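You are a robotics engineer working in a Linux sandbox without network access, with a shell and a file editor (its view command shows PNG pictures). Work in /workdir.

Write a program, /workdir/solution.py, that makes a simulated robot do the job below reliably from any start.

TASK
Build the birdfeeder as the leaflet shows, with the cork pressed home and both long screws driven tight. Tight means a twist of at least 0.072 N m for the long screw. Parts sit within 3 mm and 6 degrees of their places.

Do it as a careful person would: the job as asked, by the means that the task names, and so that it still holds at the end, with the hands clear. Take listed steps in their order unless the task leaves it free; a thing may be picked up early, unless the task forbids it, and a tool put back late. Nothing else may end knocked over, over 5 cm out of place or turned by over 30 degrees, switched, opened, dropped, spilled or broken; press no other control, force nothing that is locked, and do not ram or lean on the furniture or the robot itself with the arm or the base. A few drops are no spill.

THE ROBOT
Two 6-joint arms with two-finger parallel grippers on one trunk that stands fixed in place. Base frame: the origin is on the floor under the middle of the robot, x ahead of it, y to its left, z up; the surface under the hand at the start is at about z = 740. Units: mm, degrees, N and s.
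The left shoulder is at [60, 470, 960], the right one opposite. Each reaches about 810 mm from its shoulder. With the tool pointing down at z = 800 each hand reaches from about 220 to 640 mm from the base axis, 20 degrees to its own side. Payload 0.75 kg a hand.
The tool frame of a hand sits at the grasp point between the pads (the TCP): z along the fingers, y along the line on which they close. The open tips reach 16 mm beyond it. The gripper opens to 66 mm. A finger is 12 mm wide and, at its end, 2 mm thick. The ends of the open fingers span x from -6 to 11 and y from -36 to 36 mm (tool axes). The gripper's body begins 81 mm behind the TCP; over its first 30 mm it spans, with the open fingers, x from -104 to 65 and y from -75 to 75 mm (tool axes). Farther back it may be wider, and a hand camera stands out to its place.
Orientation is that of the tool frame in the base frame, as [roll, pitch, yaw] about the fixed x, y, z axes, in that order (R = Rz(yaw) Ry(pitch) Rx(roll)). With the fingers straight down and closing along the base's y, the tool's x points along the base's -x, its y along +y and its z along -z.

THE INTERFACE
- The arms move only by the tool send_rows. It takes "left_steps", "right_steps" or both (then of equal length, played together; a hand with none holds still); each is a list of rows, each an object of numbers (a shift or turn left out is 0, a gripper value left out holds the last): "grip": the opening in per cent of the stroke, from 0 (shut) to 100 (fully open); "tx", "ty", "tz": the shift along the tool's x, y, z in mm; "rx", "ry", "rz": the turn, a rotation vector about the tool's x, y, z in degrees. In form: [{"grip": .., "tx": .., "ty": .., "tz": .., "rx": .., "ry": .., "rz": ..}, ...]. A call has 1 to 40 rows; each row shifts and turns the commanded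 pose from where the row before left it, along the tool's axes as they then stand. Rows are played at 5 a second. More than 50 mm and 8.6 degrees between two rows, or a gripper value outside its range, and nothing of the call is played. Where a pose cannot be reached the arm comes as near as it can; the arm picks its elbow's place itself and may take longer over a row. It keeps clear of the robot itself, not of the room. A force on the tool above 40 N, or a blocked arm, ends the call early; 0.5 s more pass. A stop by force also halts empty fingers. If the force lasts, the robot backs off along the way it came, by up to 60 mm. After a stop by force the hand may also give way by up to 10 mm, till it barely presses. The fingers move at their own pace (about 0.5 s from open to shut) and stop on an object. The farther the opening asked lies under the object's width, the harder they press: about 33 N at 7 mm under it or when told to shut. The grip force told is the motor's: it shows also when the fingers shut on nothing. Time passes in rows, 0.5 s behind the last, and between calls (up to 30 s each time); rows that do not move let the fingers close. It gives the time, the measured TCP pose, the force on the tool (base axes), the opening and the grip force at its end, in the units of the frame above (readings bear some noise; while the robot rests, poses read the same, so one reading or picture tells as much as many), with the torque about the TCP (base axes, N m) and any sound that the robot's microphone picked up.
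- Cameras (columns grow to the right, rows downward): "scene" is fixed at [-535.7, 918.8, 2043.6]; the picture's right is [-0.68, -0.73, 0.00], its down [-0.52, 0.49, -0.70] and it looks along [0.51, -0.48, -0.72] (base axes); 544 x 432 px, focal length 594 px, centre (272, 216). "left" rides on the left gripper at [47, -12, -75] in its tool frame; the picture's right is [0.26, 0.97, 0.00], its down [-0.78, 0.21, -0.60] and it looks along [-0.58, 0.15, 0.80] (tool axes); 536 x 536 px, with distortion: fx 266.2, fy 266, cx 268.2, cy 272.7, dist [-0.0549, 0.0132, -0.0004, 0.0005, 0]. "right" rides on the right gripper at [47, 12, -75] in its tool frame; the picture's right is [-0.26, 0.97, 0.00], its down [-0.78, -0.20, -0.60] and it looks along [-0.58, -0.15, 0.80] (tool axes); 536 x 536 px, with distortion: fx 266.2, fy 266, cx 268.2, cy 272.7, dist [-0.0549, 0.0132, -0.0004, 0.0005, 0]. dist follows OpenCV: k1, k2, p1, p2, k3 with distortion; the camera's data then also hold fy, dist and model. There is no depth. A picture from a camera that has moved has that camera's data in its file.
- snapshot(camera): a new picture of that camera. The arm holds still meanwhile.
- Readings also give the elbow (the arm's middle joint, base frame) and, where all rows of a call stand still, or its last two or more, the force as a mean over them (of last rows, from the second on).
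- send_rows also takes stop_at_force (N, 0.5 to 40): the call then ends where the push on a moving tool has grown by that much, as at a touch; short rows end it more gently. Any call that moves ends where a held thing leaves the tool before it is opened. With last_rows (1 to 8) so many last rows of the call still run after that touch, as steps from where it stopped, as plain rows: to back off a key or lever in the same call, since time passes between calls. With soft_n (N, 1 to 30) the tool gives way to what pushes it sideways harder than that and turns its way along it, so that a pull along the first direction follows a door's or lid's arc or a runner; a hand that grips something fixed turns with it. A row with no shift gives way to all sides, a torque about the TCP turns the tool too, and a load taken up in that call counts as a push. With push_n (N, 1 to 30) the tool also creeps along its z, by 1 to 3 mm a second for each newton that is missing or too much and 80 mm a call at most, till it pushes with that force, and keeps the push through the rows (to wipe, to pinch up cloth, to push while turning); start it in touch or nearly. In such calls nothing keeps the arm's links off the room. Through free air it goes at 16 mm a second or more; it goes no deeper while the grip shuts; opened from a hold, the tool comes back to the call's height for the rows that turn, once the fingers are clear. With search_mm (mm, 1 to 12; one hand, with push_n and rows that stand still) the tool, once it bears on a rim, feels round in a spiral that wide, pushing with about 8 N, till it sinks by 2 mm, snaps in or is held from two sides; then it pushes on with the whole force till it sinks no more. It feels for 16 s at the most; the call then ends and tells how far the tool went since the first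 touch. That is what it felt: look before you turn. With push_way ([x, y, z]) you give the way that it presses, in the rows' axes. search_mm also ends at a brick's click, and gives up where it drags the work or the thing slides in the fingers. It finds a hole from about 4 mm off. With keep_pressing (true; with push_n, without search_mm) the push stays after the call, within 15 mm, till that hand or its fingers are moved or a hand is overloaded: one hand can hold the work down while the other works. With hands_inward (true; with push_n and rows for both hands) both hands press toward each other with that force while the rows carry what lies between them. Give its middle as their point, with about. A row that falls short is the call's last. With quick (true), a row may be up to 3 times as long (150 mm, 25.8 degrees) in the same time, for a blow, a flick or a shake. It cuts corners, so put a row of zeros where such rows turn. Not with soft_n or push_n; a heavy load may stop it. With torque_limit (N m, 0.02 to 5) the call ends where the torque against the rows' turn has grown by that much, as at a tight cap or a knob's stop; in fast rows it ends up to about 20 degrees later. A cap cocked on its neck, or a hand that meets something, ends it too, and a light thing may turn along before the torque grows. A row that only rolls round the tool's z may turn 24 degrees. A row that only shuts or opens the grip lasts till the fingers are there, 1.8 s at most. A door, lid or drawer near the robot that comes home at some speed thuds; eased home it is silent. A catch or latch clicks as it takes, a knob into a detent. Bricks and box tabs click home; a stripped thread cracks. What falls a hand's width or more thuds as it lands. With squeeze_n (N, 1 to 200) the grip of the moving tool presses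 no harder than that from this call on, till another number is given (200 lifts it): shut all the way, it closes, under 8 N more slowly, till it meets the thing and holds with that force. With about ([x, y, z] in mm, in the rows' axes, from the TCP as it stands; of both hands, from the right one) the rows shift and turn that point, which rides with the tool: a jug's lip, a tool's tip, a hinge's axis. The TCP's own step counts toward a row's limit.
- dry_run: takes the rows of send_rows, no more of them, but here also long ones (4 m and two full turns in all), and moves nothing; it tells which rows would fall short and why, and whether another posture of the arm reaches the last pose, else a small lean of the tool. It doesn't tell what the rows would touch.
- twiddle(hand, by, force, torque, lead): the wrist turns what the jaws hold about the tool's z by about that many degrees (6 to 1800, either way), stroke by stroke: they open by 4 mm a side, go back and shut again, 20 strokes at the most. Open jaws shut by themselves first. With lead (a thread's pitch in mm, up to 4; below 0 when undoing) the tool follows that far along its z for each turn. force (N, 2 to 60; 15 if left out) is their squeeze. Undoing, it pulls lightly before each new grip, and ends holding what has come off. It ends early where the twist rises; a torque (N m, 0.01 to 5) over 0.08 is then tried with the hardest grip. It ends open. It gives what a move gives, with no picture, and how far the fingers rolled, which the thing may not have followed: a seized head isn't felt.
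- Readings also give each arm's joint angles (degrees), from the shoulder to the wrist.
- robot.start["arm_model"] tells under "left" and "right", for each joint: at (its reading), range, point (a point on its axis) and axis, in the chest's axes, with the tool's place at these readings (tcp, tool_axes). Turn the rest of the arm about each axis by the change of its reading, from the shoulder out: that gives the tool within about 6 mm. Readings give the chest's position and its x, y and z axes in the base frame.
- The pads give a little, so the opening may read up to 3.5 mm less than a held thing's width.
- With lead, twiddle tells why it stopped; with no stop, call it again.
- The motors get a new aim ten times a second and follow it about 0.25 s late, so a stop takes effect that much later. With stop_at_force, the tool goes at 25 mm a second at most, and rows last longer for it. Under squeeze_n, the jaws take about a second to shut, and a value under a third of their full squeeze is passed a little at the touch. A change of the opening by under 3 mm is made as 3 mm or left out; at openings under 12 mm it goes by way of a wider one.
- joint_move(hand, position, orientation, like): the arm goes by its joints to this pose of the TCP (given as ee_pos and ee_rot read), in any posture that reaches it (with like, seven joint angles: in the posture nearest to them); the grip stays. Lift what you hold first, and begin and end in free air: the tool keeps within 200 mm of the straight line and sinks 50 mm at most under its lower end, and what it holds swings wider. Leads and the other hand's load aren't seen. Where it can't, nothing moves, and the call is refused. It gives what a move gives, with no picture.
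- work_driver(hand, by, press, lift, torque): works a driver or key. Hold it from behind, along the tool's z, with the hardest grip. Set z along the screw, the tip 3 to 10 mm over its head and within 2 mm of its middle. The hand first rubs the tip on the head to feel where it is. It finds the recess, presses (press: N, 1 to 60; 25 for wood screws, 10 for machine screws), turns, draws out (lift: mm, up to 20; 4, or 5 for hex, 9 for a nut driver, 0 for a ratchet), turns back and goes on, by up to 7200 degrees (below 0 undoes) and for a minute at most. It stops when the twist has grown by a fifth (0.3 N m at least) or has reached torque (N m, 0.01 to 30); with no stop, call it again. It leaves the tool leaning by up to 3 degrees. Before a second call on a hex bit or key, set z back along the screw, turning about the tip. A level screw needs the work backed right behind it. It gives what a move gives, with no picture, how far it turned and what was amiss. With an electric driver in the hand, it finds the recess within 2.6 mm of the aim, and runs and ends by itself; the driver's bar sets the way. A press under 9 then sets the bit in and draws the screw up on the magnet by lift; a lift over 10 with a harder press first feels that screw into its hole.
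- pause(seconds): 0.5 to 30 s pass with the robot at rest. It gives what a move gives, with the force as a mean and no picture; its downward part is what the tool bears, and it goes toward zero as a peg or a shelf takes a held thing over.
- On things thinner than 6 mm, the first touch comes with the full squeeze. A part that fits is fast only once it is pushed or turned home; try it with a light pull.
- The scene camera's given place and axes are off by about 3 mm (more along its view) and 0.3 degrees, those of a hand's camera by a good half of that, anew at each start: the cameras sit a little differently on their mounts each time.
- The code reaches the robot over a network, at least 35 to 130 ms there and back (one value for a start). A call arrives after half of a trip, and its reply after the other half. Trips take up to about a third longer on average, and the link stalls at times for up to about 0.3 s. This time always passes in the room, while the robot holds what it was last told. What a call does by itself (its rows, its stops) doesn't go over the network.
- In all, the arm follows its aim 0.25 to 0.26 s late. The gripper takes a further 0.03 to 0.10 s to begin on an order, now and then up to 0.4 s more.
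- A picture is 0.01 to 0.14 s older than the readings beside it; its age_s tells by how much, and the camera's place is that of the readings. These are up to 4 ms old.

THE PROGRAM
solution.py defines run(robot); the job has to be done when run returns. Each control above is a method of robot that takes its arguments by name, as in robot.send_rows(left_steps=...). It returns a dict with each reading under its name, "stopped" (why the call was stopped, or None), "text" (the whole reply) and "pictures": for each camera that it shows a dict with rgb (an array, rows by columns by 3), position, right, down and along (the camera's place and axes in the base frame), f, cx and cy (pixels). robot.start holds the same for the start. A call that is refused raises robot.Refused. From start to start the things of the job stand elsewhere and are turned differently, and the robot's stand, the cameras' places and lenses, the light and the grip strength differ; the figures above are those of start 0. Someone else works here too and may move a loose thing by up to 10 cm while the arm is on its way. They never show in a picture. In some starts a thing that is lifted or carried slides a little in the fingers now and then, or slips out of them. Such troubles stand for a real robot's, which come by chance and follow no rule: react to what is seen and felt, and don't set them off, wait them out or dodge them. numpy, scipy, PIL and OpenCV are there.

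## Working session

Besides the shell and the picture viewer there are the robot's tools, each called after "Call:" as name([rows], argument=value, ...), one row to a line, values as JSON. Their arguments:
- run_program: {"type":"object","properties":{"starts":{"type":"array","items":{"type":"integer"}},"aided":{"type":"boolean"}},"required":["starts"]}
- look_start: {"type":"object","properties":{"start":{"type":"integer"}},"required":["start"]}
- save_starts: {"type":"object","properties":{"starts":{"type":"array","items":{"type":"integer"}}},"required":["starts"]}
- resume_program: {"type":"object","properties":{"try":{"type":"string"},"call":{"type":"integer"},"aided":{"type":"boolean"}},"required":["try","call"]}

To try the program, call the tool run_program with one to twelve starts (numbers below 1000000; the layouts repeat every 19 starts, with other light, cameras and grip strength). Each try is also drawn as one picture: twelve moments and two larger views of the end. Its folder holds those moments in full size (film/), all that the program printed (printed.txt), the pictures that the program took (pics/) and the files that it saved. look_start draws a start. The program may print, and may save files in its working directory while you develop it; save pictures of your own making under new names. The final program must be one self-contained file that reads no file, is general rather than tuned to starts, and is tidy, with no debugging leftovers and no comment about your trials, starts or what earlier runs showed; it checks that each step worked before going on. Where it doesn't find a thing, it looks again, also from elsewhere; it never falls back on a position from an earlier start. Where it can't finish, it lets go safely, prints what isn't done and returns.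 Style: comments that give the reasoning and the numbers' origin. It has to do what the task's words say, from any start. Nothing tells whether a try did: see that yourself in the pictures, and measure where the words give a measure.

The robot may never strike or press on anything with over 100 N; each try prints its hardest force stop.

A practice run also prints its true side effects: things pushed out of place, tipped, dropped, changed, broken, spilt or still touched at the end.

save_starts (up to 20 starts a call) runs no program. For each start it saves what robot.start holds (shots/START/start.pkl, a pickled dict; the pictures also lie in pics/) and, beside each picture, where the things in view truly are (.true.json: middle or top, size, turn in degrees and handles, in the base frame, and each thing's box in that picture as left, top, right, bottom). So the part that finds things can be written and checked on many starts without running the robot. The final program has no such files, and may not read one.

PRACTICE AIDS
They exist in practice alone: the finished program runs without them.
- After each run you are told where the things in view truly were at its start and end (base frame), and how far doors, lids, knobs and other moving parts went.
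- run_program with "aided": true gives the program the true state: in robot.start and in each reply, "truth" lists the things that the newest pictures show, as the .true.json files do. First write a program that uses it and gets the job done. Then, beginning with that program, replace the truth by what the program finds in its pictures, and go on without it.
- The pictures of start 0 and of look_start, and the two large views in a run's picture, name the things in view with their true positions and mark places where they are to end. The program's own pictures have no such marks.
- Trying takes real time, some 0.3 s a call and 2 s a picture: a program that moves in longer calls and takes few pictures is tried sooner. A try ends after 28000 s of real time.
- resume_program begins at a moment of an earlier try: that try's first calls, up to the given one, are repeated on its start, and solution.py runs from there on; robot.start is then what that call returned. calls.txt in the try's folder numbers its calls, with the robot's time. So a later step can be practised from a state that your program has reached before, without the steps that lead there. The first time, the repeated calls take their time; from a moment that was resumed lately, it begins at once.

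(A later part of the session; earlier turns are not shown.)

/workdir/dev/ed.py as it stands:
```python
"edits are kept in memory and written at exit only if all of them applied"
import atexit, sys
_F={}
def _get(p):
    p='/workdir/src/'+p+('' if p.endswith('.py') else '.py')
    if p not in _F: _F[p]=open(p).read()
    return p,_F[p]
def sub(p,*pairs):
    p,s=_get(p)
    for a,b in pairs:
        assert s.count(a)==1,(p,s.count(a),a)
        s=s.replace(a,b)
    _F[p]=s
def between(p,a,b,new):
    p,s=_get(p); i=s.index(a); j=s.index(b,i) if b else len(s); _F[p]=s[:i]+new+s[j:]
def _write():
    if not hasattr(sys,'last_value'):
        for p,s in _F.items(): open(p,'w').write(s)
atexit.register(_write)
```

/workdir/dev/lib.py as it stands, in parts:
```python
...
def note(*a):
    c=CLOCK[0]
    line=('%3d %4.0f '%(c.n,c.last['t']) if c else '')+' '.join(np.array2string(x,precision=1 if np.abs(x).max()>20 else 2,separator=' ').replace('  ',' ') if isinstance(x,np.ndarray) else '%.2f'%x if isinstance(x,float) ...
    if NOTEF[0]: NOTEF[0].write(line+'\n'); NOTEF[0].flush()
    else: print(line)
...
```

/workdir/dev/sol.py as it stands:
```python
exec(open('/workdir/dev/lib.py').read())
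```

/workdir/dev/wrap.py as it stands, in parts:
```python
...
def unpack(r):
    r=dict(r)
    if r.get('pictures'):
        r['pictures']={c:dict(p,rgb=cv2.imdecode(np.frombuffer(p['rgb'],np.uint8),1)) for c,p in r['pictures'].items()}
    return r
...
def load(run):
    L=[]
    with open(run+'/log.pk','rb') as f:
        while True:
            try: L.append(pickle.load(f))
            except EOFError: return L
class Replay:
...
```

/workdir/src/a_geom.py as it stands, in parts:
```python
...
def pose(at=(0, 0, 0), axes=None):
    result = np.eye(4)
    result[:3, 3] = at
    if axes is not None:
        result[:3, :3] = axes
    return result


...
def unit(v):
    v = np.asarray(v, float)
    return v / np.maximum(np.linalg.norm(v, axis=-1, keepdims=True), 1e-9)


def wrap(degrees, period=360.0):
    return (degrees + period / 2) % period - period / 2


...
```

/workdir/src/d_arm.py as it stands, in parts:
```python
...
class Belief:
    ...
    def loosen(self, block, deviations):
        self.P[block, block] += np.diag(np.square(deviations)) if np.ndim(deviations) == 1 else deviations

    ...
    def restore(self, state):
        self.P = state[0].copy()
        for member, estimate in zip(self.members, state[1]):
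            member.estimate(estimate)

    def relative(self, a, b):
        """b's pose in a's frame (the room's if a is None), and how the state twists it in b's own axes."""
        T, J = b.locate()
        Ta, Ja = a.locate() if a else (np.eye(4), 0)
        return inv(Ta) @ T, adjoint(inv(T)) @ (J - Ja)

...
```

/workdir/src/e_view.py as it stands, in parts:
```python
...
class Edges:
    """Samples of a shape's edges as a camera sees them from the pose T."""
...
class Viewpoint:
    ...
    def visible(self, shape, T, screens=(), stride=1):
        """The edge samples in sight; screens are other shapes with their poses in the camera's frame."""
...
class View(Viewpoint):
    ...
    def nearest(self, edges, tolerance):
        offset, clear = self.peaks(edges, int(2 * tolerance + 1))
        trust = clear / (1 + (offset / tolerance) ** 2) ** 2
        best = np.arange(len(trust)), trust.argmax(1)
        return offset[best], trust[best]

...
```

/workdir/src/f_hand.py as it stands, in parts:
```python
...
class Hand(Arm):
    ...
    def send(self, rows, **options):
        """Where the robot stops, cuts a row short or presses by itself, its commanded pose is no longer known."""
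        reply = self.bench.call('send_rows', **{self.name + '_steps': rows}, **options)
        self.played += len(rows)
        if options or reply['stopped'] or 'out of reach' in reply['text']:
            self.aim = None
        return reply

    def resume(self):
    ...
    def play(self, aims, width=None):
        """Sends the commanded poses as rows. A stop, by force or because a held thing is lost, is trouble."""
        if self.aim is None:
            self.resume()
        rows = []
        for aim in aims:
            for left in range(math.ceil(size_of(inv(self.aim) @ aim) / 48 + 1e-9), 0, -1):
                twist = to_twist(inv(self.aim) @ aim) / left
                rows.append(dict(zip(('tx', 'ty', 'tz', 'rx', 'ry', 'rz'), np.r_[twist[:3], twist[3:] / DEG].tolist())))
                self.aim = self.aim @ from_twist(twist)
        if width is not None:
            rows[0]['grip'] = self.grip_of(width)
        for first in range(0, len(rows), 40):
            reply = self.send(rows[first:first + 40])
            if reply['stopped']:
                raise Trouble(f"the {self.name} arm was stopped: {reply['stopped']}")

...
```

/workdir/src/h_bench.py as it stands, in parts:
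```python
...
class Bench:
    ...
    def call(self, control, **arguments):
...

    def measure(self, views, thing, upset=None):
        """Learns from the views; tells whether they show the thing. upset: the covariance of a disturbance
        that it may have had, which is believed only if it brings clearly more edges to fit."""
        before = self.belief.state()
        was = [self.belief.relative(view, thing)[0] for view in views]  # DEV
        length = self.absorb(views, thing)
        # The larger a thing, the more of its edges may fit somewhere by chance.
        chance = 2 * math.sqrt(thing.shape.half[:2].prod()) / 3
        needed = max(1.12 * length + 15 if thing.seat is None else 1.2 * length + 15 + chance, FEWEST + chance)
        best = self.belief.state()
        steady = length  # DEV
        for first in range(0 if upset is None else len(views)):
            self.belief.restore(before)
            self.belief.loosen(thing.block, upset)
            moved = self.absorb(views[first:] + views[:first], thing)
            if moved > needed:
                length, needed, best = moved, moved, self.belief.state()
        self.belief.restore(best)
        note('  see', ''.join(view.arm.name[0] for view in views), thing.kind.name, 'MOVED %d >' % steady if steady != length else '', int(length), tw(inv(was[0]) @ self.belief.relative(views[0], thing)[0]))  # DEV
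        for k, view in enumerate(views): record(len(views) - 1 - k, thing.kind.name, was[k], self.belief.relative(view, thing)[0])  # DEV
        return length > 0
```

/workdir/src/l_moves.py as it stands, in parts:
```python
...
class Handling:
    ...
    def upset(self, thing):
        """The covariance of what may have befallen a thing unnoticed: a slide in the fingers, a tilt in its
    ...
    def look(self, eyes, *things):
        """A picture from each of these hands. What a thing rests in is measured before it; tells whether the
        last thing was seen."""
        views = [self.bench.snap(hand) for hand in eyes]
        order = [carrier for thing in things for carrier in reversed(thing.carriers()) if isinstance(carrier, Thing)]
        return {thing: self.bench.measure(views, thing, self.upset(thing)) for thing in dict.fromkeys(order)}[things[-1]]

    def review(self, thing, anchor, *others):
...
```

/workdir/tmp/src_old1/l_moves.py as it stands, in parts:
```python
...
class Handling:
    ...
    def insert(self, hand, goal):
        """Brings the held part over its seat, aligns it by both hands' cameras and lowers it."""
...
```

```bash
cd /workdir; cat dev/ck.py dev/harness.py; sed -n 1,80p dev/wrap.py
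```

```text
"load a checkpoint offline: job, L, first = open_ck('019',438); view(n) gives the picture of call n as a View"
import sys; sys.path.insert(0,'/workdir/dev')
import sol, harness, wrap as W
from sol import *
def open_ck(run,n):
    global L,first,job
    run=glob.glob('/workdir/runs/'+run+'*')[0]; L=W.load(run)
    first=int(open(run+'/notes.txt').readline().split()[0]) if L[0][2]['t']>0 else 0
    job=harness.restore(f'{run}/ck{n}.pk',None); return job,L,first
def view(n):
    (nm,p),=W.unpack(L[n-first][2])['pictures'].items(); h=getattr(job.bench,nm)
    w=next(l[2][nm+'_grip_width'] for l in L[n-first::-1] if nm+'_grip_width' in l[2])
    return View(h,p,h.solve(given_pose(p)@inv(h.mount),strict=False),w)
def crop(v,things,centre,r=40,size=480,draw=True):
    c=v.lens.project(apply(inv(v.pose()),[centre]))[0]; sc=size/(2*r)
    M=np.array([[-sc,0,size/2+sc*c[0]],[0,-sc,size/2+sc*c[1]]])
    im=cv2.warpAffine(np.clip(v.image,0,255).astype(np.uint8)[:,:,::-1],M,(size,size),flags=cv2.INTER_CUBIC)
    for i,t in enumerate(things if draw else []):
        T=inv(v.pose())@t.pose(); rows=v.visible(t.shape,T,job.bench.screens(v,t)[:-1])
        for u,w in v.lens.project(apply(T,rows[:,:3]))@M[:,:2].T+M[:,2]:
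            cv2.circle(im,(int(round(u)),int(round(w))),2,[(0,255,255),(255,255,0),(0,0,255),(255,0,255)][i%4],-1)
    return im
"dev only: runs the job with logging and checkpoints; tmp/resume.txt names a checkpoint to go on from"
import sys, os, pickle, time, traceback, json
sys.path.insert(0,'/workdir/dev')
import sol, wrap as W
import numpy as np
def consts():
    C={}
    for n,v in vars(sol).items():
        if isinstance(v,sol.Kind): C[n]=v; C[n+'.shape']=v.shape
    return C
class Pk(pickle.Pickler):
    def __init__(s,f,robot): super().__init__(f); s.ids={id(v):n for n,v in consts().items()}; s.ids[id(robot)]='robot'
    def persistent_id(s,o): return s.ids.get(id(o))
class Un(pickle.Unpickler):
    def __init__(s,f,robot): super().__init__(f); s.C=dict(consts(),robot=robot)
    def persistent_load(s,n): return s.C[n]
def save(job,what):
    r=job.bench.robot; sol.note('=====',what); views=job.survey.views; job.survey.views=[]
    shapes=[h.shapes for h in job.bench.hands]
    for h in job.bench.hands: h.shapes={}
    with open(f'ck{r.n}.pk','wb') as f: Pk(f,r).dump(job)
    for h,s in zip(job.bench.hands,shapes): h.shapes=s
    job.survey.views=views
    stop=cfg().get('stop'); ctypes.CDLL('libc.so.6').malloc_trim(0)
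    if open('notes.txt').read().count('TROUBLE')>=cfg().get('troubles',99): raise Stop
    if stop and stop in what: raise Stop
class Stop(BaseException): pass
def cfg():
    try: return json.load(open('/workdir/tmp/cfg.json'))
    except Exception: return {}
def restore(path,robot):
    with open(path,'rb') as f: return Un(f,robot).load()
import fcntl, ctypes
_find=sol.Survey.find
def find(s,*a,**k):
    with open('/workdir/tmp/lock%d'%(os.getpid()%2),'w') as f:
        try: return _find(s,*a,**k)
        finally: ctypes.CDLL('libc.so.6').malloc_trim(0)
sol.Survey.find=find
def run(robot,main=None):
    robot=W.Log(robot); sol.CLOCK[0]=robot; sol.NOTEF[0]=open('notes.txt','w'); sol.CHECK[0]=save; sol.FITF[0]=open('fits.pk','wb'); t0=time.time(); c0=time.process_time()
    ck=cfg().get('resume')
    if ck and robot.start['t']>0:
        job=restore('/workdir/runs/'+ck,robot); robot.n=int(ck.split('ck')[-1][:-3])
        if 'stage' in cfg(): job.stage=cfg()['stage']
        exec(cfg().get('patch',''),vars(sol),{'job':job})
    else: job=sol.Job(robot)
    try: (main or (lambda j: j.run() if hasattr(j,'run') else j.build()))(job)
    except Stop: print('stopped by cfg')
    except Exception: print(traceback.format_exc()[-900:])
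    print('calls',robot.n,'sim %.0f real %.0f cpu %.0f'%(robot.last['t'],time.time()-t0,time.process_time()-c0),'MB',__import__('resource').getrusage(0).ru_maxrss//1024)
"dev only: logs every call; pictures as png"
import pickle, time, cv2, numpy as np
def _pack(r):
    r=dict(r)
    if r.get('pictures'):
        r['pictures']={c:dict(p,rgb=cv2.imencode('.png',np.asarray(p['rgb']),[cv2.IMWRITE_PNG_COMPRESSION,1])[1].tobytes()) for c,p in r['pictures'].items()}
    return r
def unpack(r):
    r=dict(r)
    if r.get('pictures'):
        r['pictures']={c:dict(p,rgb=cv2.imdecode(np.frombuffer(p['rgb'],np.uint8),1)) for c,p in r['pictures'].items()}
    return r
class Log:
    def __init__(s,robot):
        s.robot=robot; s.Refused=robot.Refused; s.start=robot.start; s.f=open('log.pk','wb'); s.n=0; s.last=robot.start; s.real=0; s.t0=time.time()
        pickle.dump(('start',{},_pack(robot.start)),s.f)
    def __getattr__(s,n):
        def f(**k):
            t=time.time(); s.n+=1
            try: r=getattr(s.robot,n)(**k)
            except s.Refused as e:
                pickle.dump((n,k,{'refused':str(e)}),s.f); s.f.flush(); raise
            s.real+=time.time()-t
            pickle.dump((n,k,_pack(r)),s.f); s.f.flush()
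            if 'left_ee_pos' in r: s.last=r
            return r
        return f
def load(run):
    L=[]
    with open(run+'/log.pk','rb') as f:
        while True:
            try: L.append(pickle.load(f))
            except EOFError: return L
class Replay:
    class Refused(Exception): pass
    class End(BaseException): pass
    def __init__(s,run,until=None): s.L=load(run); s.start=unpack(s.L[0][2]); s.n=0; s.until=until or len(s.L)-1; s.last=s.start
    def __getattr__(s,n):
        def f(**k):
            if s.n>=s.until or s.L[s.n+1][0]!=n: raise s.End(f'{s.n} wanted {n}')
            s.n+=1; r=s.L[s.n][2]
            if 'refused' in r: raise s.Refused(r['refused'])
            if 'left_ee_pos' in r: s.last=r
            return unpack(r)
        return f
```

```bash
cd /workdir; cat > tmp/e.py <<'EOF'
exec(open('dev/ed.py').read())
sub('f_hand.py',
("""        for first in range(0, len(rows), 40):
            reply = self.send(rows[first:first + 40])
""", """        for first in range(0, len(rows), 40):
            reply = self.send(rows[first:first + 40])
"""),
("""        reply = self.bench.call('send_rows', **{self.name + '_steps': rows}, **options)
        self.played += len(rows)
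        if options or reply['stopped'] or 'out of reach' in reply['text']:
            self.aim = None
        return reply
""", """        aim, self.aim, self.played = self.aim, None, self.played + len(rows)
        reply = self.bench.call('send_rows', **{self.name + '_steps': rows}, **options)
        if not (options or reply['stopped'] or 'out of reach' in reply['text']):
            self.aim = aim
        return reply
"""))
sub('h_bench.py',
("""    def measure(self, views, thing, upset=None):""", """    def slide(self, views, thing):
        \"\"\"Long edges go on fitting where a thing has been slid along them. So shifts along its axes are tried, up
        to the 10 cm that someone may move it: edges that show count for a shift, those that are due against it.
        Tells whether one was clearly better, and then has the thing there.\"\"\"
        sights = [(view, self.belief.relative(view, thing)[0], self.screens(view, thing)) for view in views]

        def merit(shift):
            total = 0.0
            for view, T, screens in sights:
                rows = view.visible(thing.shape, T @ pose(shift), screens, stride=2)
                if len(rows):
                    edges = Edges(view.lens, rows, T @ pose(shift), 2 * thing.shape.step)
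                    total += 4 * (view.nearest(edges, 1.5)[1] - 0.7 * thing.kind.least * view.arm.clarity) @ edges.share
            return total

        shifts = [by * axis for axis in (EX, EY)[:1 if thing.kind is PERCH else 2] for by in range(-102, 103, 4) if abs(by) > 4]
        here, (best, k) = merit(np.zeros(3)), max((merit(shift), k) for k, shift in enumerate(shifts))
        note('  slide', thing.kind.name, int(here), int(best), shifts[k][:2])  # DEV
        if best < here + 0.05 * abs(here) + 5:
            return False
        thing.T = thing.T @ pose(shifts[k])
        self.belief.loosen(thing.block, np.r_[3 * np.abs(unit(shifts[k])), 0, 0, 0])
        return True

    def measure(self, views, thing, upset=None):"""))
sub('l_moves.py',
("""        return {thing: self.bench.measure(views, thing, self.upset(thing)) for thing in dict.fromkeys(order)}[things[-1]]
""", """        thing = things[-1]
        seen = {thing: self.bench.measure(views, thing, self.upset(thing)) for thing in dict.fromkeys(order)}[thing]
        if seen and (thing.parent is None or thing.kind is PERCH and thing.seat is None) and self.bench.slide(views, thing):
            return self.bench.measure(views, thing, self.upset(thing))
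        return seen
"""))
sub('../dev/wrap.py',
("""            if s.n>=s.until or s.L[s.n+1][0]!=n: raise""", """            if s.n<s.until and s.L[s.n+1][0]!=n:
                if n=='joint_move': return unpack(s.last)
                if s.L[s.n+1][0]=='joint_move': s.n+=1
            if s.n>=s.until or s.L[s.n+1][0]!=n: raise"""))
EOF
python tmp/e.py
cat > dev/rp.py <<'EOF'
"python dev/rp.py RUN ck until [patch]: replays a run from a checkpoint with the present code; notes to stdout"
import sys; sys.path.insert(0,'/workdir/dev')
import glob, sol, harness, wrap as W
run=glob.glob('/workdir/runs/'+sys.argv[1]+'*')[0]; n=int(sys.argv[2])
R=W.Replay(run,min(int(sys.argv[3]),len(W.load(run))-1)); R.n=n; R.last=next(l[2] for l in R.L[n::-1] if 'left_ee_pos' in l[2])
job=harness.restore(f'{run}/ck{n}.pk',R); sol.CLOCK[0]=R; sol.NOTEF[0]=sys.stdout
for h in job.bench.hands: h.__dict__.setdefault('played',0)
if len(sys.argv)>4: exec(sys.argv[4],vars(sol),{'job':job})
try: job.run()
except R.End as e: print('END',e)
EOF
P='
_s=Bench.slide
def sl(s,v,t,_s=_s):
    st=s.belief.state(); _s(s,v,t); s.belief.restore(st); return False
Bench.slide=sl'
ls runs/028_start71/ck* runs/028_start59/ck* | head -30 | tr '\n' ' '; (time python dev/rp.py 028_start71 34 150 "$P" > tmp/rp71.txt 2>&1) 2>&1 | grep real & (ck=$(ls runs/028_start59/ck* | sed 's/.*ck//;s/.pk//' | sort -n | head -1); python dev/rp.py 028_start59 $ck 900 "$P" > tmp/rp59.txt 2>&1); wait; grep -h "slide\|END\|Error" tmp/rp71.txt tmp/rp59.txt | awk '{$2=""; print}' | tr -s ' ' | paste - - - | cut -c1-200
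```

```text
runs/028_start59/ck119.pk runs/028_start59/ck124.pk runs/028_start59/ck154.pk runs/028_start59/ck177.pk runs/028_start59/ck213.pk runs/028_start59/ck259.pk runs/028_start59/ck288.pk runs/028_start59/ck315.pk runs/028_start59/ck33.pk runs/028_start59/ck340.pk runs/028_start59/ck358.pk runs/028_start59/ck387.pk runs/028_start59/ck401.pk runs/028_start59/ck433.pk runs/028_start59/ck466.pk runs/028_start59/ck52.pk runs/028_start59/ck526.pk runs/028_start59/ck566.pk runs/028_start59/ck580.pk runs/028_start59/ck607.pk runs/028_start59/ck624.pk runs/028_start59/ck64.pk runs/028_start59/ck94.pk runs/028_start71/ck114.pk runs/028_start71/ck160.pk runs/028_start71/ck168.pk runs/028_start71/ck178.pk runs/028_start71/ck184.pk runs/028_start71/ck34.pk runs/028_start71/ck58.pk real	0m19.643s
36 slide wedge 290 203 [6. 0.]	38 slide wedge 248 163 [6. 0.]	61 slide perch 191 176 [6. 0.]
63 slide perch 145 172 [30. 0.]	67 slide perch 84 93 [34. 0.]	69 slide perch 108 116 [30. 0.]
75 slide perch 174 202 [30. 0.]	78 slide base 1126 500 [0. 6.]	80 slide base 611 240 [ 0. 10.]
88 slide base 1050 441 [0. 6.]	91 slide perch 217 222 [6. 0.]	93 slide perch 254 250 [6. 0.]
END wanted send_rows	35 slide wedge 351 258 [-6. -0.]	37 slide wedge 334 215 [-6. -0.]
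52 slide wedge 369 274 [-6. -0.]	54 slide base 660 416 [-6. -0.]	56 slide base 339 238 [-6. -0.]
64 slide base 612 353 [-6. -0.]	66 slide wedge 365 272 [6. 0.]	68 slide wedge 346 229 [-6. -0.]
96 slide perch 280 278 [-10. -0.]	98 slide perch 249 238 [-6. -0.]	102 slide perch 109 109 [-34. -0.]
107 slide perch 303 280 [-14. -0.]	110 slide perch 301 259 [6. 0.]	END wanted send_rows
```

```bash
cd /workdir; grep -n "=====\|TROUBLE\|heard" runs/028_start65/notes.txt | cut -c1-100 | tail -22; grep -n "seated? \(roof\|cork\|hanger\)\|pressed" runs/028_start65/notes.txt | cut -c1-150
```

```text
271:284  666 ===== the roof
309:316  735 ===== the cork
335:343  803 ===== pressing the cork
346:351  829 heard snap
354:356  836 ===== the hanger
403:402  941 ===== the screw
496:471 1099 TROUBLE the screw the screw does not go in
497:472 1102 ===== the screw
578:525 1206 TROUBLE the screw the screw does not go in
579:526 1209 ===== the screw
580:526 1209 ===== putting the screw away
636:577 1322 TROUBLE putting the screw away the screw does not go in
637:578 1324 ===== putting the screw away
699:631 1419 TROUBLE putting the screw away the screw does not go in
700:632 1421 ===== putting the screw away
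765:688 1521 TROUBLE putting the screw away the screw does not go in
766:689 1523 ===== putting the screw away
832:746 1625 TROUBLE putting the screw away the screw does not go in
833:747 1627 TROUBLE the screw gave up on putting the screw away
834:747 1627 ===== the screw
910:800 1750 TROUBLE the screw the screw does not go in
911:801 1752 ===== the screw
308:316  735 seated? roof [0.41 0.78 0.34] [-0.08 -0.23 0.2  0.08 0.08 0.28]
334:343  803 seated? cork [0.21 0.25 1.74] [ 0.21 0.21 1.66 0.17 0.34 -0.06]
353:356  836 pressed True 0.36 [0.75 0.62 0.25 0.09 0.06 0.37]
402:402  941 seated? hanger [0.48 0.52 1.1 ] [-0.31 0.04 0.25 0.4 -0.45 0.42]
```

```bash
cd /workdir; python dev/tr.py 028_start65 356 450 hanger,roof,screw | cut -c1-210 | head -75
```

```text
356 snap pressed True 0.36 [0.75 0.62 0.25 0.09 0.06 0.37]; ===== the hanger; plan hanger right cost 4.56 grasp [ 37.4 0. -176.1] goal [340.3 68.1 873.9] 90.47 0 || roo(0 0 113 y0 t0)
364 send grip hanger 5.30 [ 0.98 -1.78 -0.3 0.46 0.31 -0.16] 
367 send  || han(109 145 253 y41 t29) roo(0 0 113 y0 t0)
368 send  || han(48 28 328 y45 t28) roo(0 0 113 y0 t0)
369 send  || han(-2 0 184 y0 t2) roo(0 0 113 y0 t0)
370 send  || han(-1 -1 184 y0 t2) roo(0 0 113 y0 t0)
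371 send  || han(-1 0 185 y0 t2) roo(0 0 113 y0 t0)
373 snap  see rl hanger MOVED 202 > 601 [ 2.53 -0.75 0.39 -1.68 -2.3 0.08];  off [ 2.08 -0.45 19.88 -1.5 -2.36 0.38] sd [0.16 0.18 0.17 0.18 0.11 0.1 ] 
374 send  go 5 [ 1.61 1.74 -1.03 0.03 -0.2 0.34] || han(-1 0 169 y0 t1) roo(0 0 113 y0 t0)
376 snap  off [ 0.25 0.4 3.8 -0.06 -0.29 0.47] sd [0.13 0.14 0.15 0.14 0.08 0.08] 
377 send  go -2 [ 2.75 0.18 2.81 -0.25 -0.47 0.23] || han(-1 1 166 y0 t0) roo(0 0 113 y0 t0)
378 send  go 4 [ 0.29 -1.22 1.07 -0.06 -0.28 0.08] || han(1 2 170 y0 t1) roo(0 0 113 y0 t0)
379 send  go -2 [ 0.35 -1.27 2.39 -0.32 -0.27 0.08] || han(1 2 165 y0 t0) roo(0 0 113 y0 t0)
381 snap  off [-1.07 -2.45 0.24 -0.32 -0.38 0.19] sd [0.13 0.13 0.14 0.11 0.07 0.07] 
382 send  go 4 [ 0.08 0.72 -1.4 0.22 0.04 0.4 ] || han(1 1 167 y0 t1) roo(0 0 113 y0 t0)
383 send  go -2 [ 3.49 0.06 2.61 -0.21 -0.64 0.18] || han(-2 1 165 y0 t0) roo(-1 0 113 y0 t0)
384 send  go 4 [ 0.77 -2.45 0.77 -0.27 -0.22 0.07] || han(1 4 170 y0 t0) roo(0 0 113 y0 t0)
385 send  go 4 [ 1.43 -0.32 0.78 -0.21 -0.33 -0.08] || han(0 2 170 y0 t0) roo(0 0 113 y0 t0)
386 send  go -2 [ 1.74 -0.84 2.59 -0.2 -0.75 0.2 ] || han(0 2 165 y0 t0) roo(-1 0 113 y0 t0)
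387 send  go 4 [-0.43 0.62 -1.93 0.1 0.04 -0.04] || han(2 1 167 y0 t1) roo(0 0 113 y0 t0)
388 send  go -2 [ 0.18 -0.45 2.27 -0.24 -0.23 0.42] || han(1 2 165 y0 t0) roo(0 0 113 y0 t0)
390 snap  off [-1.16 -1.77 0.19 -0.31 -0.36 0.43] sd [0.12 0.12 0.14 0.1 0.07 0.07] 
391 send  go 4 [-1. -0.31 -0.56 -0.15 0.21 0.22] || han(2 2 168 y0 t0) roo(0 0 113 y0 t0)
392 send  go -2 [ 1.46 -1.2 2.56 -0.31 -0.6 -0.05] || han(0 3 165 y0 t0) roo(-1 0 113 y0 t0)
393 send  go 4 [-0.64 -1.19 -0.37 -0.1 -0. -0.13] || han(2 3 168 y0 t1) roo(0 0 113 y0 t0)
394 send  go -2 [ 0.67 0.54 2.54 -0.1 -0.42 0.34] || han(0 1 165 y0 t0) roo(0 0 113 y0 t0)
396 snap  off [-0.72 -0.93 0.39 -0.15 -0.5 0.29] sd [0.12 0.12 0.13 0.09 0.06 0.06] 
397 send  || han(-1 1 165 y0 t0) roo(-1 0 113 y0 t0)
398 send  || han(0 1 165 y0 t0) roo(-1 0 113 y0 t0)
402 snap seated? hanger [0.48 0.52 1.1 ] [-0.31 0.04 0.25 0.4 -0.45 0.42]; ===== the screw; plan screw right cost 0.76 grasp [ 31.3 31.3 -86. ] goal [340.9 -6.9 755.8] -179.52 58 
410 send grip screw 2.60 [ 1.94 -1.22 -0.28 0.12 0.29 -0.04] 
412 send  || han(0 1 165 y0 t0) roo(-1 0 113 y0 t0) scr(128 149 218 y88 t56)
413 send  || han(0 1 165 y0 t0) roo(-1 0 113 y0 t0) scr(92 45 287 y-64 t26)
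414 send  || han(0 1 165 y0 t0) roo(-1 0 113 y0 t0) scr(76 -0 221 y-89 t1)
415 send  || han(0 1 165 y0 t0) roo(-1 0 113 y0 t0) scr(76 -0 222 y-88 t1)
417 snap  off [ 0. 0.9 140.8 -0.6 0.4 0.4] sd [0.98 0.65 0.32 0.41 0.55 1.77] 
418 send  go 123.40 [ 3.27 0.13 -2.24 -0.09 -0.16 0.51] || han(0 1 165 y0 t0) roo(-1 0 113 y0 t0) scr(76 -1 202 y-87 t1)
419 send  go 123.40 [-2.15 -0.51 -2.28 -0.15 0.07 0.11] || han(0 2 165 y1 t0) roo(-1 0 113 y0 t0) scr(76 4 202 y-87 t1)
421 snap  see lr hanger MOVED 511 > 759 [-0.78 -0.9 0.08 -0.11 -0.03 0.91];  off [ -2. -0.7 119.8 -1. -0.3 -0.2] sd [0.91 0.54 0.31 0.36 0.53 2.32] || han(0 2 165 y1 t0) roo(-1 0 113 y0 t0) scr(76 4 202 y-86 t1
422 send  go 123.40 [-0.97 -1.46 0.41 -0.2 0.28 -0. ] || han(0 2 165 y1 t0) roo(-1 0 113 y0 t0) scr(76 3 206 y-85 t2)
423 send  go 123.40 [-0.75 0.39 -0.18 -0.13 0.05 -0.1 ] || han(0 2 165 y1 t0) roo(-1 0 113 y0 t0) scr(77 3 205 y-84 t1)
424 send  go 115.40 [-1.83 -1.47 5.32 -0.65 0.3 -0.13] || han(0 2 165 y1 t0) roo(-1 0 113 y0 t0) scr(77 3 203 y-84 t1)
425 send  go 123.40 [ 0.77 -1.61 -0.45 -0.34 0.06 0.12] || han(0 2 165 y1 t0) roo(-1 0 113 y0 t0) scr(76 1 205 y-84 t2)
427 snap  off [ 2.4 1.8 122.6 0.6 -1.4 0.1] sd [1.01 0.65 0.34 0.43 0.59 2.77] 
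428 send  go 123.40 [-1.35 -0.76 -0.34 -0.19 0.31 0.23] || han(0 2 165 y1 t0) roo(-1 0 113 y0 t0) scr(76 4 205 y-84 t2)
429 send  go 123.40 [ 0.49 -1.13 0.08 -0.32 -0.04 0.27] || han(0 2 165 y1 t0) roo(-1 0 113 y0 t0) scr(76 3 206 y-84 t1)
430 send  go 123.40 [-2.07 -1.16 0.55 -0.28 0.4 0.06] || han(0 2 165 y1 t0) roo(-1 0 113 y0 t0) scr(76 5 206 y-84 t2)
431 send  go 115.40 [-0.95 -3.83 5.33 -1.06 0.42 0.26] || han(0 2 165 y1 t0) roo(0 0 113 y0 t0) scr(75 4 203 y-84 t3)
432 send  go 123.40 [-0.14 0.76 0.56 -0.2 0.18 -0.04] || han(1 2 165 y1 t0) roo(-1 0 113 y0 t0) scr(79 3 206 y-85 t3)
434 snap  off [ 0.4 4.2 123.4 0.7 -0.7 0. ] sd [1.02 0.63 0.28 0.42 0.61 3.15] 
435 send  go 123.40 [ 1.48 0.22 -0.91 -0.21 -0. 0.09] || han(1 2 165 y1 t0) roo(-1 0 113 y0 t0) scr(77 2 205 y-84 t3)
436 send  go 123.40 [ 1. 0.68 -0.77 0.12 -0.02 0.16] || han(1 2 165 y1 t0) roo(-1 0 113 y0 t0) scr(77 3 205 y-84 t3)
437 send  go 123.40 [ 1.18 -0.78 0.74 -0.19 -0.14 0.21] || han(1 2 165 y1 t0) roo(-1 0 113 y0 t0) scr(76 3 207 y-84 t2)
438 send  go 115.40 [-0.15 -2.66 2.04 -0.66 0.2 0.27] || han(1 2 165 y1 t0) roo(-1 0 113 y0 t0) scr(75 3 200 y-84 t2)
439 send  go 109.40 [-1.8 -3.94 7.96 -0.86 0.45 -0.23] || han(1 3 165 y2 t0) roo(-1 0 113 y0 t0) scr(74 5 200 y-85 t3)
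440 send  go 123.40 [ 1.7 0.03 -2.13 -0.01 -0.03 0.39] || han(1 3 165 y2 t0) roo(-1 0 113 y0 t0) scr(78 2 204 y-84 t3)
442 snap  see lr hanger MOVED 295 > 709 [-1.09 -1.65 -0.07 -0.13 0.06 1.15];  off [ 2.4 2.6 121.1 0.5 -0.4 0.1] sd [2.23 1.05 0.31 0.59 1.2 3.49] 
443 send  go 123.40 [ 0.94 -4.43 0.99 -0.49 0.25 0.24] || han(1 3 165 y2 t0) roo(-1 0 113 y0 t0) scr(74 4 207 y-84 t3)
444 send  go 123.40 [-1.7 -1.27 -0.02 -0.28 0.3 0.07] || han(1 3 165 y2 t0) roo(-1 0 113 y0 t0) scr(77 7 206 y-84 t3)
445 send  go 123.40 [-0.02 -0.76 0.5 -0.4 0.02 -0.04] || han(1 3 165 y2 t0) roo(-1 0 113 y0 t0) scr(77 5 206 y-84 t3)
446 send  go 115.40 [-0.24 -2.45 4.77 -0.86 0.31 -0.04] || han(1 3 165 y2 t0) roo(-1 0 113 y0 t0) scr(77 5 203 y-84 t3)
447 send  go 123.40 [-1.54 1.86 -0.41 -0.2 0.15 -0.18] || han(1 3 165 y2 t0) roo(-1 0 113 y0 t0) scr(80 7 206 y-85 t4)
449 snap  off [ -0.9 5.2 122.5 0.6 -0.7 -0.1] sd [1.36 0.76 0.31 0.49 0.78 3.79] 
450 send  go 123.40 [ 0.91 1.01 -2.09 -0.13 -0.03 0.34] || han(1 3 165 y2 t0) roo(-1 0 113 y0 t0) scr(79 5 204 y-84 t4)
```

```bash
cd /workdir; cat > dev/peck.py <<'EOF'
import sys,glob,re,numpy as np
free=[]
for pre in sys.argv[1:]:
  for run in sorted(glob.glob('/workdir/runs/'+pre+'*')):
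    out=[];cur=None
    for l in open(run+'/notes.txt'):
        if '=====' in l:
            cur=[] if 'the screw' in l and 'away' not in l else None
            if cur is not None: out.append(cur)
        if cur is None: continue
        m=re.search(r'plan screw (\w+) .*grasp \[(.*?)\]',l)
        if m: cur.append(m[1][0]+':')
        m=re.search(r' go ([\d.]+) \[(.*?)\]',l)
        if m:
            h=float(m[1]); e=np.array(m[2].split(),float)
            if abs(h-123.4)<.1: cur.append('.'); free.append(e)
            elif abs(h-115.4)<.1: cur.append('a' if e[2]<3.2 else 'X')
            elif abs(h-109.4)<.1: cur.append('b' if e[2]<3.2 else 'Y')
            elif abs(h-95)<.1: cur.append('c' if e[2]<3.2 else 'Z')
            elif abs(h-89)<.1: cur.append('d' if e[2]<3.2 else 'W')
        m=re.search(r' off .* sd \[(.*?)\]',l)
        if m and len(cur)<2: cur.append('(%s)'%','.join(m[1].split()[:2]))
    if out: print(run[-11:],' | '.join(''.join(c)[:60] for c in out))
free=np.array(free); print(len(free),'rms',np.sqrt((free**2).mean(0)).round(2),'med',np.median(abs(free),0).round(2)*1.48)
EOF
python dev/peck.py 027 028
```

```text
027_start39 r:(0.22,0.31)... | r:(0.21,0.48)............................ | r:(0.25,0.35).......................... | r: | l: |  |  |  | 
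027_start41 r:(0.28,0.4).. | r:(0.7,0.98)..... | r:(0.17,0.33)....
027_start42 r:(0.21,0.38)...... | r:(0.17,0.29)............................. | r:(0.29,0.38)..................................... | r:(0.48,0.33).................................... | l: | l: | l: | l:
027_start43 r:(0.17,0.31).. | r:(0.26,0.55)...... | r:(0.46,0.4)... | r:(0.18,0.32)........................... | r:(0.23,0.42).............................. | r:(0.24,0.36)........................ | r:(0.23,0.36)........................ | r:(0.2,0.27)............................. | r:(0.18,0.24)........................... | 
027_start44 r:(0.24,0.33)..... | r:(0.19,0.4)......
027_start48 r: | r: | r:(0.2,0.4).................... | r: | r:(0.17,0.47)...........
027_start49 r:(0.23,0.28)... | r:(0.22,0.47)...
027_start51 r:(0.22,0.28). | r:(0.17,0.44)...........
028_start59 r:(0.26,0.29)..abcd | r:(0.26,0.34)..X.X...X.X.....X..X....X...X | r:(0.29,0.46)..X...X.X...abcd
028_start64 r:(0.26,0.3)....abcd | r:(0.9,0.53).....abcd
028_start65 r:(0.98,0.65)....X....X....aY....X..X...X....X...X | r:(1.46,0.86).....X...X..X...X..X..X...aY...aY |  | r:(0.61,2.55)...X.X..X.X...X...X....X...X | 
028_start72 r:(0.24,0.28)...abZZZcd | r:(0.91,0.53)......X...X...X....X..X.aY..aY....X | r:(0.72,0.81)....X..X...abcWcd
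028_start73 r:(0.3,0.37)..abcd | r:(0.22,0.3)..abZZZZcd
028_start75 r:(0.26,0.42)....abcd | r:(0.72,0.86)..X.X..abcd
570 rms [1.22 1.3  1.84 0.31 0.21 0.2 ] med [1.258  1.1544 1.2728 0.222  0.222  0.1924]
```

```bash
cd /workdir; cat dev/ov.py; python dev/tr.py 028_start59 466 520 hanger,screw all | grep -v settle | sed 's/see lr base[^;]*;//; s/see lr roof[^;]*;//' | cut -c1-230 | head -48
```

```text
"python dev/ov.py RUN n1,n2 [zoom] [names] -> tmp/a.png: fitted edges over the pictures, cropped to the last thing fitted"
exec(open('/workdir/dev/sv.py').read())
run=glob.glob('/workdir/runs/'+sys.argv[1]+'*')[0]; L=load(run); F=[]
with open(run+'/fits.pk','rb') as f:
    while True:
        try: F.append(pickle.load(f))
        except EOFError: break
first=int(open(run+'/notes.txt').readline().split()[0]) if L[0][2]['t']>0 else 0
K={k.name:k for k in globals().values() if isinstance(k,Kind)}
size=int(sys.argv[3]) if len(sys.argv)>3 else 700
both=len(sys.argv)>4
from fake import Fake
b=Bench(Fake(globals(),0)); ims=[]
for n in map(int,sys.argv[2].split(',')):
    (nm,p),=unpack(L[n-first][2])['pictures'].items(); h=getattr(b,nm); h.lens=Lens(p)
    v=View(h,p,h.q,66); v.blocked[:]=0
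    fits=[(K[k].shape,T if T is not None else E) for m,k,E,T in F if m==n]
    px=v.lens.project(apply(fits[-1][1],fits[-1][0].corners)) if fits else np.array([[0,0],[536,536.]])
    c=(px.min(0)+px.max(0))/2; r=min(max(np.ptp(px,axis=0).max()/2+25,60),268); c=np.clip(c,r,536-r); sc=size/(2*r)
    M=np.array([[-sc,0,size/2+sc*c[0]],[0,-sc,size/2+sc*c[1]]])
    raw=cv2.warpAffine(np.asarray(p['rgb'])[:,:,::-1],M,(size,size),flags=cv2.INTER_CUBIC)
    g=np.percentile(raw,97); raw=(np.clip(raw/max(g,60),0,1)**.7*255).astype(np.uint8); im=raw.copy()
    for i,(sh,T) in enumerate(fits):
        rows=v.visible(sh,T,[f for j,f in enumerate(fits) if j!=i])
        for u,w in v.lens.project(apply(T,rows[:,:3]))@M[:,:2].T+M[:,2]:
            cv2.circle(im,(int(round(u)),int(round(w))),1,[(0,255,255),(255,255,0),(0,255,0),(255,0,255)][(len(fits)-1-i)%4],-1)
    cv2.putText(im,f'{n} {nm}',(3,16),0,.6,(0,255,255)); ims+=[raw,im] if both else [im]
sheet(ims,min(len(ims),max(1,1500//size)),'/workdir/tmp/a.png')
466 snap      see lr hanger 595 [ 0.03 -0.03 0.02 0. 0. -0.04];  see lr screw 30 [ || han(1 -1 165 y0 t0) scr(76 -1 82 y-90 t1)
468 snap  see r screw block 250 [-0.96 -0.32 -0.29 -0.05 -0.02 0.17];  see r screw 111 [-0.12 0.14 -0.56 -0.24 0.14 -0.02] 
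473 send grip screw 2.60 [ 1.04 0.53 0.73 -0.14 0.1 -0.3 ] 
476 send watch left 17 [1.15 1.28 1.29] || han(1 -1 165 y0 t0) scr(-72 -5 219 y61 t2) scr(76 -1 82 y-90 t1)
477 send  || han(1 -1 165 y0 t0) scr(-73 -4 221 y61 t1) scr(76 -1 82 y-90 t1)
479 snap      see lr hanger MOVED 363 > 478 [1.36 0.04 0.03 0.02 0.08 0.22];  see  
480 send  go 123.40 [ 0.27 0.5 0.34 0.12 0.03 -0.09] || han(1 -1 165 y0 t0) scr(-73 -1 203 y60 t1) scr(76 -1 82 y-90 t1)
482 snap      see lr hanger 538 [-0.01 -0.05 -0.01 0.02 0.04 0.07];  see lr screw 2 
483 send  go 123.40 [0.18 0.06 0.24 0.06 0.02 0.27] || han(3 -2 165 y0 t0) scr(-73 -1 200 y60 t1) scr(76 -1 82 y-90 t1)
484 send  go 115.40 [ 0.91 -2.07 8.21 -0.76 -0.16 0.19] || han(2 -2 165 y0 t0) scr(-73 -1 200 y59 t2) scr(76 -1 82 y-90 t1)
485 snap  || han(3 -2 165 y0 t0) scr(-73 -1 200 y59 t2) scr(76 -1 82 y-90 t1)
486 snap      see lr hanger MOVED 364 > 564 [ 1.02 -0.35 -0.08 0.01 0.08 0.23];  se 
487 send  go 123.40 [ 0.18 0.83 0.16 0.09 -0. 0.06] || han(3 -2 165 y1 t0) scr(-73 -1 201 y59 t0) scr(77 -1 82 y-90 t1)
488 send  go 115.40 [ 0.86 -3.2 7.35 -1.01 -0. 0.07] || han(3 -2 165 y1 t0) scr(-74 -1 200 y60 t2) scr(77 -1 82 y-90 t1)
489 send  go 123.40 [ 2.29 0.82 0.12 0.28 -0.23 0.25] || han(4 -3 165 y1 t0) scr(-72 -3 201 y60 t3) scr(77 -1 82 y-90 t1)
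491 snap      see lr hanger MOVED 144 > 514 [ 1.31 -1.64 -0.02 0. 0.12 1.4 ];   
492 send  go 123.40 [-0.14 2.1 -0.14 0.3 0.14 0.14] || han(4 -3 165 y1 t0) scr(-71 -4 201 y60 t1) scr(77 -1 82 y-90 t1)
493 send  go 123.40 [ 0.45 -0.49 -0.94 0.09 0.02 0.08] || han(3 -3 165 y1 t0) scr(-73 -2 200 y60 t1) scr(77 -1 82 y-90 t1)
494 send  go 115.40 [ 0.54 -1.58 7.04 -0.62 0. 0.08] || han(4 -3 165 y1 t0) scr(-73 -2 200 y61 t1) scr(77 -1 82 y-90 t1)
495 snap  || han(3 -3 165 y1 t0) scr(-74 -2 200 y61 t0) scr(77 -1 82 y-90 t1)
496 snap      see lr hanger MOVED 380 > 508 [-0.76 0.36 0.02 -0.01 0.07 -0.13];  se 
497 send  go 123.40 [ 0.43 0.25 -1.26 0.27 0.07 0.05] || han(3 -3 165 y1 t0) scr(-73 -2 200 y61 t1) scr(77 -1 82 y-90 t1)
498 send  go 115.40 [ 0.71 -3.35 6.45 -0.76 -0.12 -0.22] || han(3 -3 165 y1 t0) scr(-74 -2 200 y61 t2) scr(77 -1 82 y-90 t1)
499 send  go 123.40 [ 2.69 0.29 5.19 -0.46 -0.28 0.39] || han(3 -3 165 y1 t0) scr(-72 -5 207 y62 t2) scr(76 -1 82 y-90 t1)
500 send  go 123.40 [ 1.17 1.19 1.59 -0.05 -0.18 0.04] || han(3 -3 165 y1 t0) scr(-71 -5 203 y61 t2) scr(76 -1 82 y-90 t1)
501 snap  || han(3 -3 165 y1 t0) scr(-72 -4 203 y62 t2) scr(76 -1 82 y-90 t1)
502 snap      see lr hanger 490 [ 0. 0.09 -0.06 0.01 0.02 -0.03];  see lr screw 316  
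503 send  go 123.40 [ 0.92 2.37 -1.28 0.06 -0.22 0.2 ] || han(4 -3 165 y2 t0) scr(-71 -5 203 y62 t1) scr(77 -1 82 y-90 t1)
504 send  go 123.40 [ 0.69 4.48 -1.81 0.57 -0.13 0.23] || han(4 -3 165 y2 t0) scr(-70 -5 202 y62 t1) scr(77 -1 82 y-90 t1)
505 send  go 123.40 [ 0.37 2.05 -1.61 0.48 -0.06 0.26] || han(4 -3 165 y2 t0) scr(-72 -3 203 y62 t1) scr(77 -1 82 y-90 t1)
506 send  go 115.40 [ 0.73 -0.28 3.74 -0.23 -0.19 0.4 ] || han(4 -3 165 y2 t0) scr(-72 -2 200 y61 t1) scr(77 -1 82 y-89 t1)
507 send  go 123.40 [ 0.8 0.66 -1.09 0.26 -0.31 0.25] || han(4 -3 165 y2 t0) scr(-72 -3 203 y61 t2) scr(77 -1 82 y-89 t1)
509 snap      see lr hanger MOVED 225 > 465 [ 0.71 -0.46 -0.16 0.01 0.02 0.4 ];   
510 send  go 123.40 [-0.24 -0.17 0.81 0.29 -0.07 0.1 ] || han(4 -3 165 y2 t0) scr(-73 -2 205 y61 t1) scr(77 -1 82 y-90 t1)
511 send  go 115.40 [ 0.24 -1.25 3.64 -0.11 -0.09 0.3 ] || han(4 -3 165 y1 t0) scr(-73 -2 200 y61 t1) scr(77 -1 82 y-90 t1)
512 send  go 123.40 [-0.95 1.01 -0.04 0.11 0.15 0.19] || han(4 -3 165 y1 t0) scr(-71 -3 204 y61 t1) scr(77 -1 82 y-90 t1)
514 snap      see lr hanger 356 [-0.09 0.15 0.01 0.05 0.01 -0. ];  see lr screw 298 [-0 
515 send  go 123.40 [-1.37 2.94 -1.44 0.54 0.19 -0.09] || han(4 -3 165 y1 t0) scr(-70 -3 203 y61 t1) scr(77 -1 82 y-90 t1)
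516 send  go 123.40 [ 2.85 1.47 -0.18 0.19 -0.3 0.31] || han(4 -3 165 y1 t0) scr(-72 -5 204 y61 t1) scr(77 -1 82 y-90 t1)
517 send  go 123.40 [ 0.27 2.46 -1.04 0.32 0.07 0.07] || han(4 -3 165 y1 t0) scr(-71 -4 204 y61 t1) scr(77 -1 82 y-90 t1)
518 send  go 115.40 [ 1.78 -0.37 3.46 -0.01 -0.22 0.15] || han(4 -3 165 y2 t0) scr(-73 -4 200 y61 t1) scr(77 -1 82 y-90 t1)
519 send  go 123.40 [-0.44 0.38 1.05 0.29 -0.32 0.1 ] || han(4 -3 165 y2 t0) scr(-72 -2 205 y61 t1) scr(77 -1 82 y-90 t1)
```

```bash
cd /workdir; grep -n "watch\|see.*screw\|plan screw" runs/028_start65/notes.txt | sed -n '/plan screw/,+8p' | head -9 | cut -c1-140; grep -n "plan screw" -A22 runs/028_start72/notes.txt | grep "watch\|see.*screw \|plan\|off" | sed -n 10,22p | cut -c1-150; python dev/ov.py 028_start65 416,417,420,421 370
```

```text
404:402  941 plan screw right cost 0.76 grasp [ 31.3 31.3 -86. ]  goal [340.9 -6.9 755.8] -179.52 58
405:405  959   see r screw block  173 [-1.51 0.79 -0.38 0.02 -0.01 0.29]
406:405  959   see r screw  74 [ 0.31 0.22 -0.13 -0.19 0.12 0.05]
407:407  962   see r screw block  208 [ 0.51 -0.08 -0.27 0.  -0.01 0.07]
408:407  962   see r screw  112 [ 0.07 0.04 0.07 -0.01 0.  -0.01]
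413:414  997 watch left 20 [2.06 3.33 3.38]
417:417 1002   see lr screw  146 [-0.58 -0.06 1.54 -0.35 0.31 -0.1 ]
424:421 1009   see lr screw  115 [ 0.68 -1.38 -1.16 -0.67 -0.36 0.01]
433:427 1019   see lr screw  125 [ 2.93 2.09 0.15 1.08 -1.52 -0.02]
393-403  974   off [ -0.8  2. 120.3  0.3  0.1  0. ] sd [0.32 0.54 0.35 0.4 0.26 2.78]
442:439 1035 plan screw right cost 1.33 grasp [ 31.3 31.3 -86. ]  goal [324.9 137.8 755.9] 152.10 58
443-441 1044   see r screw block  191 [-0.54 1.18 -0.61 0.04 -0.01 0.08]
444-441 1044   see r screw  79 [ 0.02 0.1 -0.08 -0.15 0.13 -0. ]
445-443 1047   see r screw block  204 [-0.09 0.44 -0.16 -0.  -0.01 0.06]
446-443 1047   see r screw  93 [ 0.08 0.01 0.06 0.  0.02 -0. ]
450-449 1076 watch left 24 [2.7 2.77 2.87]
454-452 1082   see lr screw  141 [-0.84 1.36 1.76 0.7  0.28 -0.15]
455-452 1082   off [ 0.4  0.7 139.5  0.9  0.5 -0.2] sd [0.91 0.53 0.28 0.29 0.43 1.77]
462-457 1091   see lr screw  128 [ 2.03 -0.91 -0.08 -0.48 -1.07 0.03]
463-457 1091   off [ 2.6 -0.7 122.7 -0.4 -1.  -0. ] sd [0.86 0.59 0.27 0.36 0.5 2.32]
533:505 1181 plan screw right cost 1.35 grasp [ 31.3 31.3 -86. ]  goal [326.3 138. 755.9] -178.35 58
534-509 1208 watch left 30 [2.17 2.5 2.52]
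```

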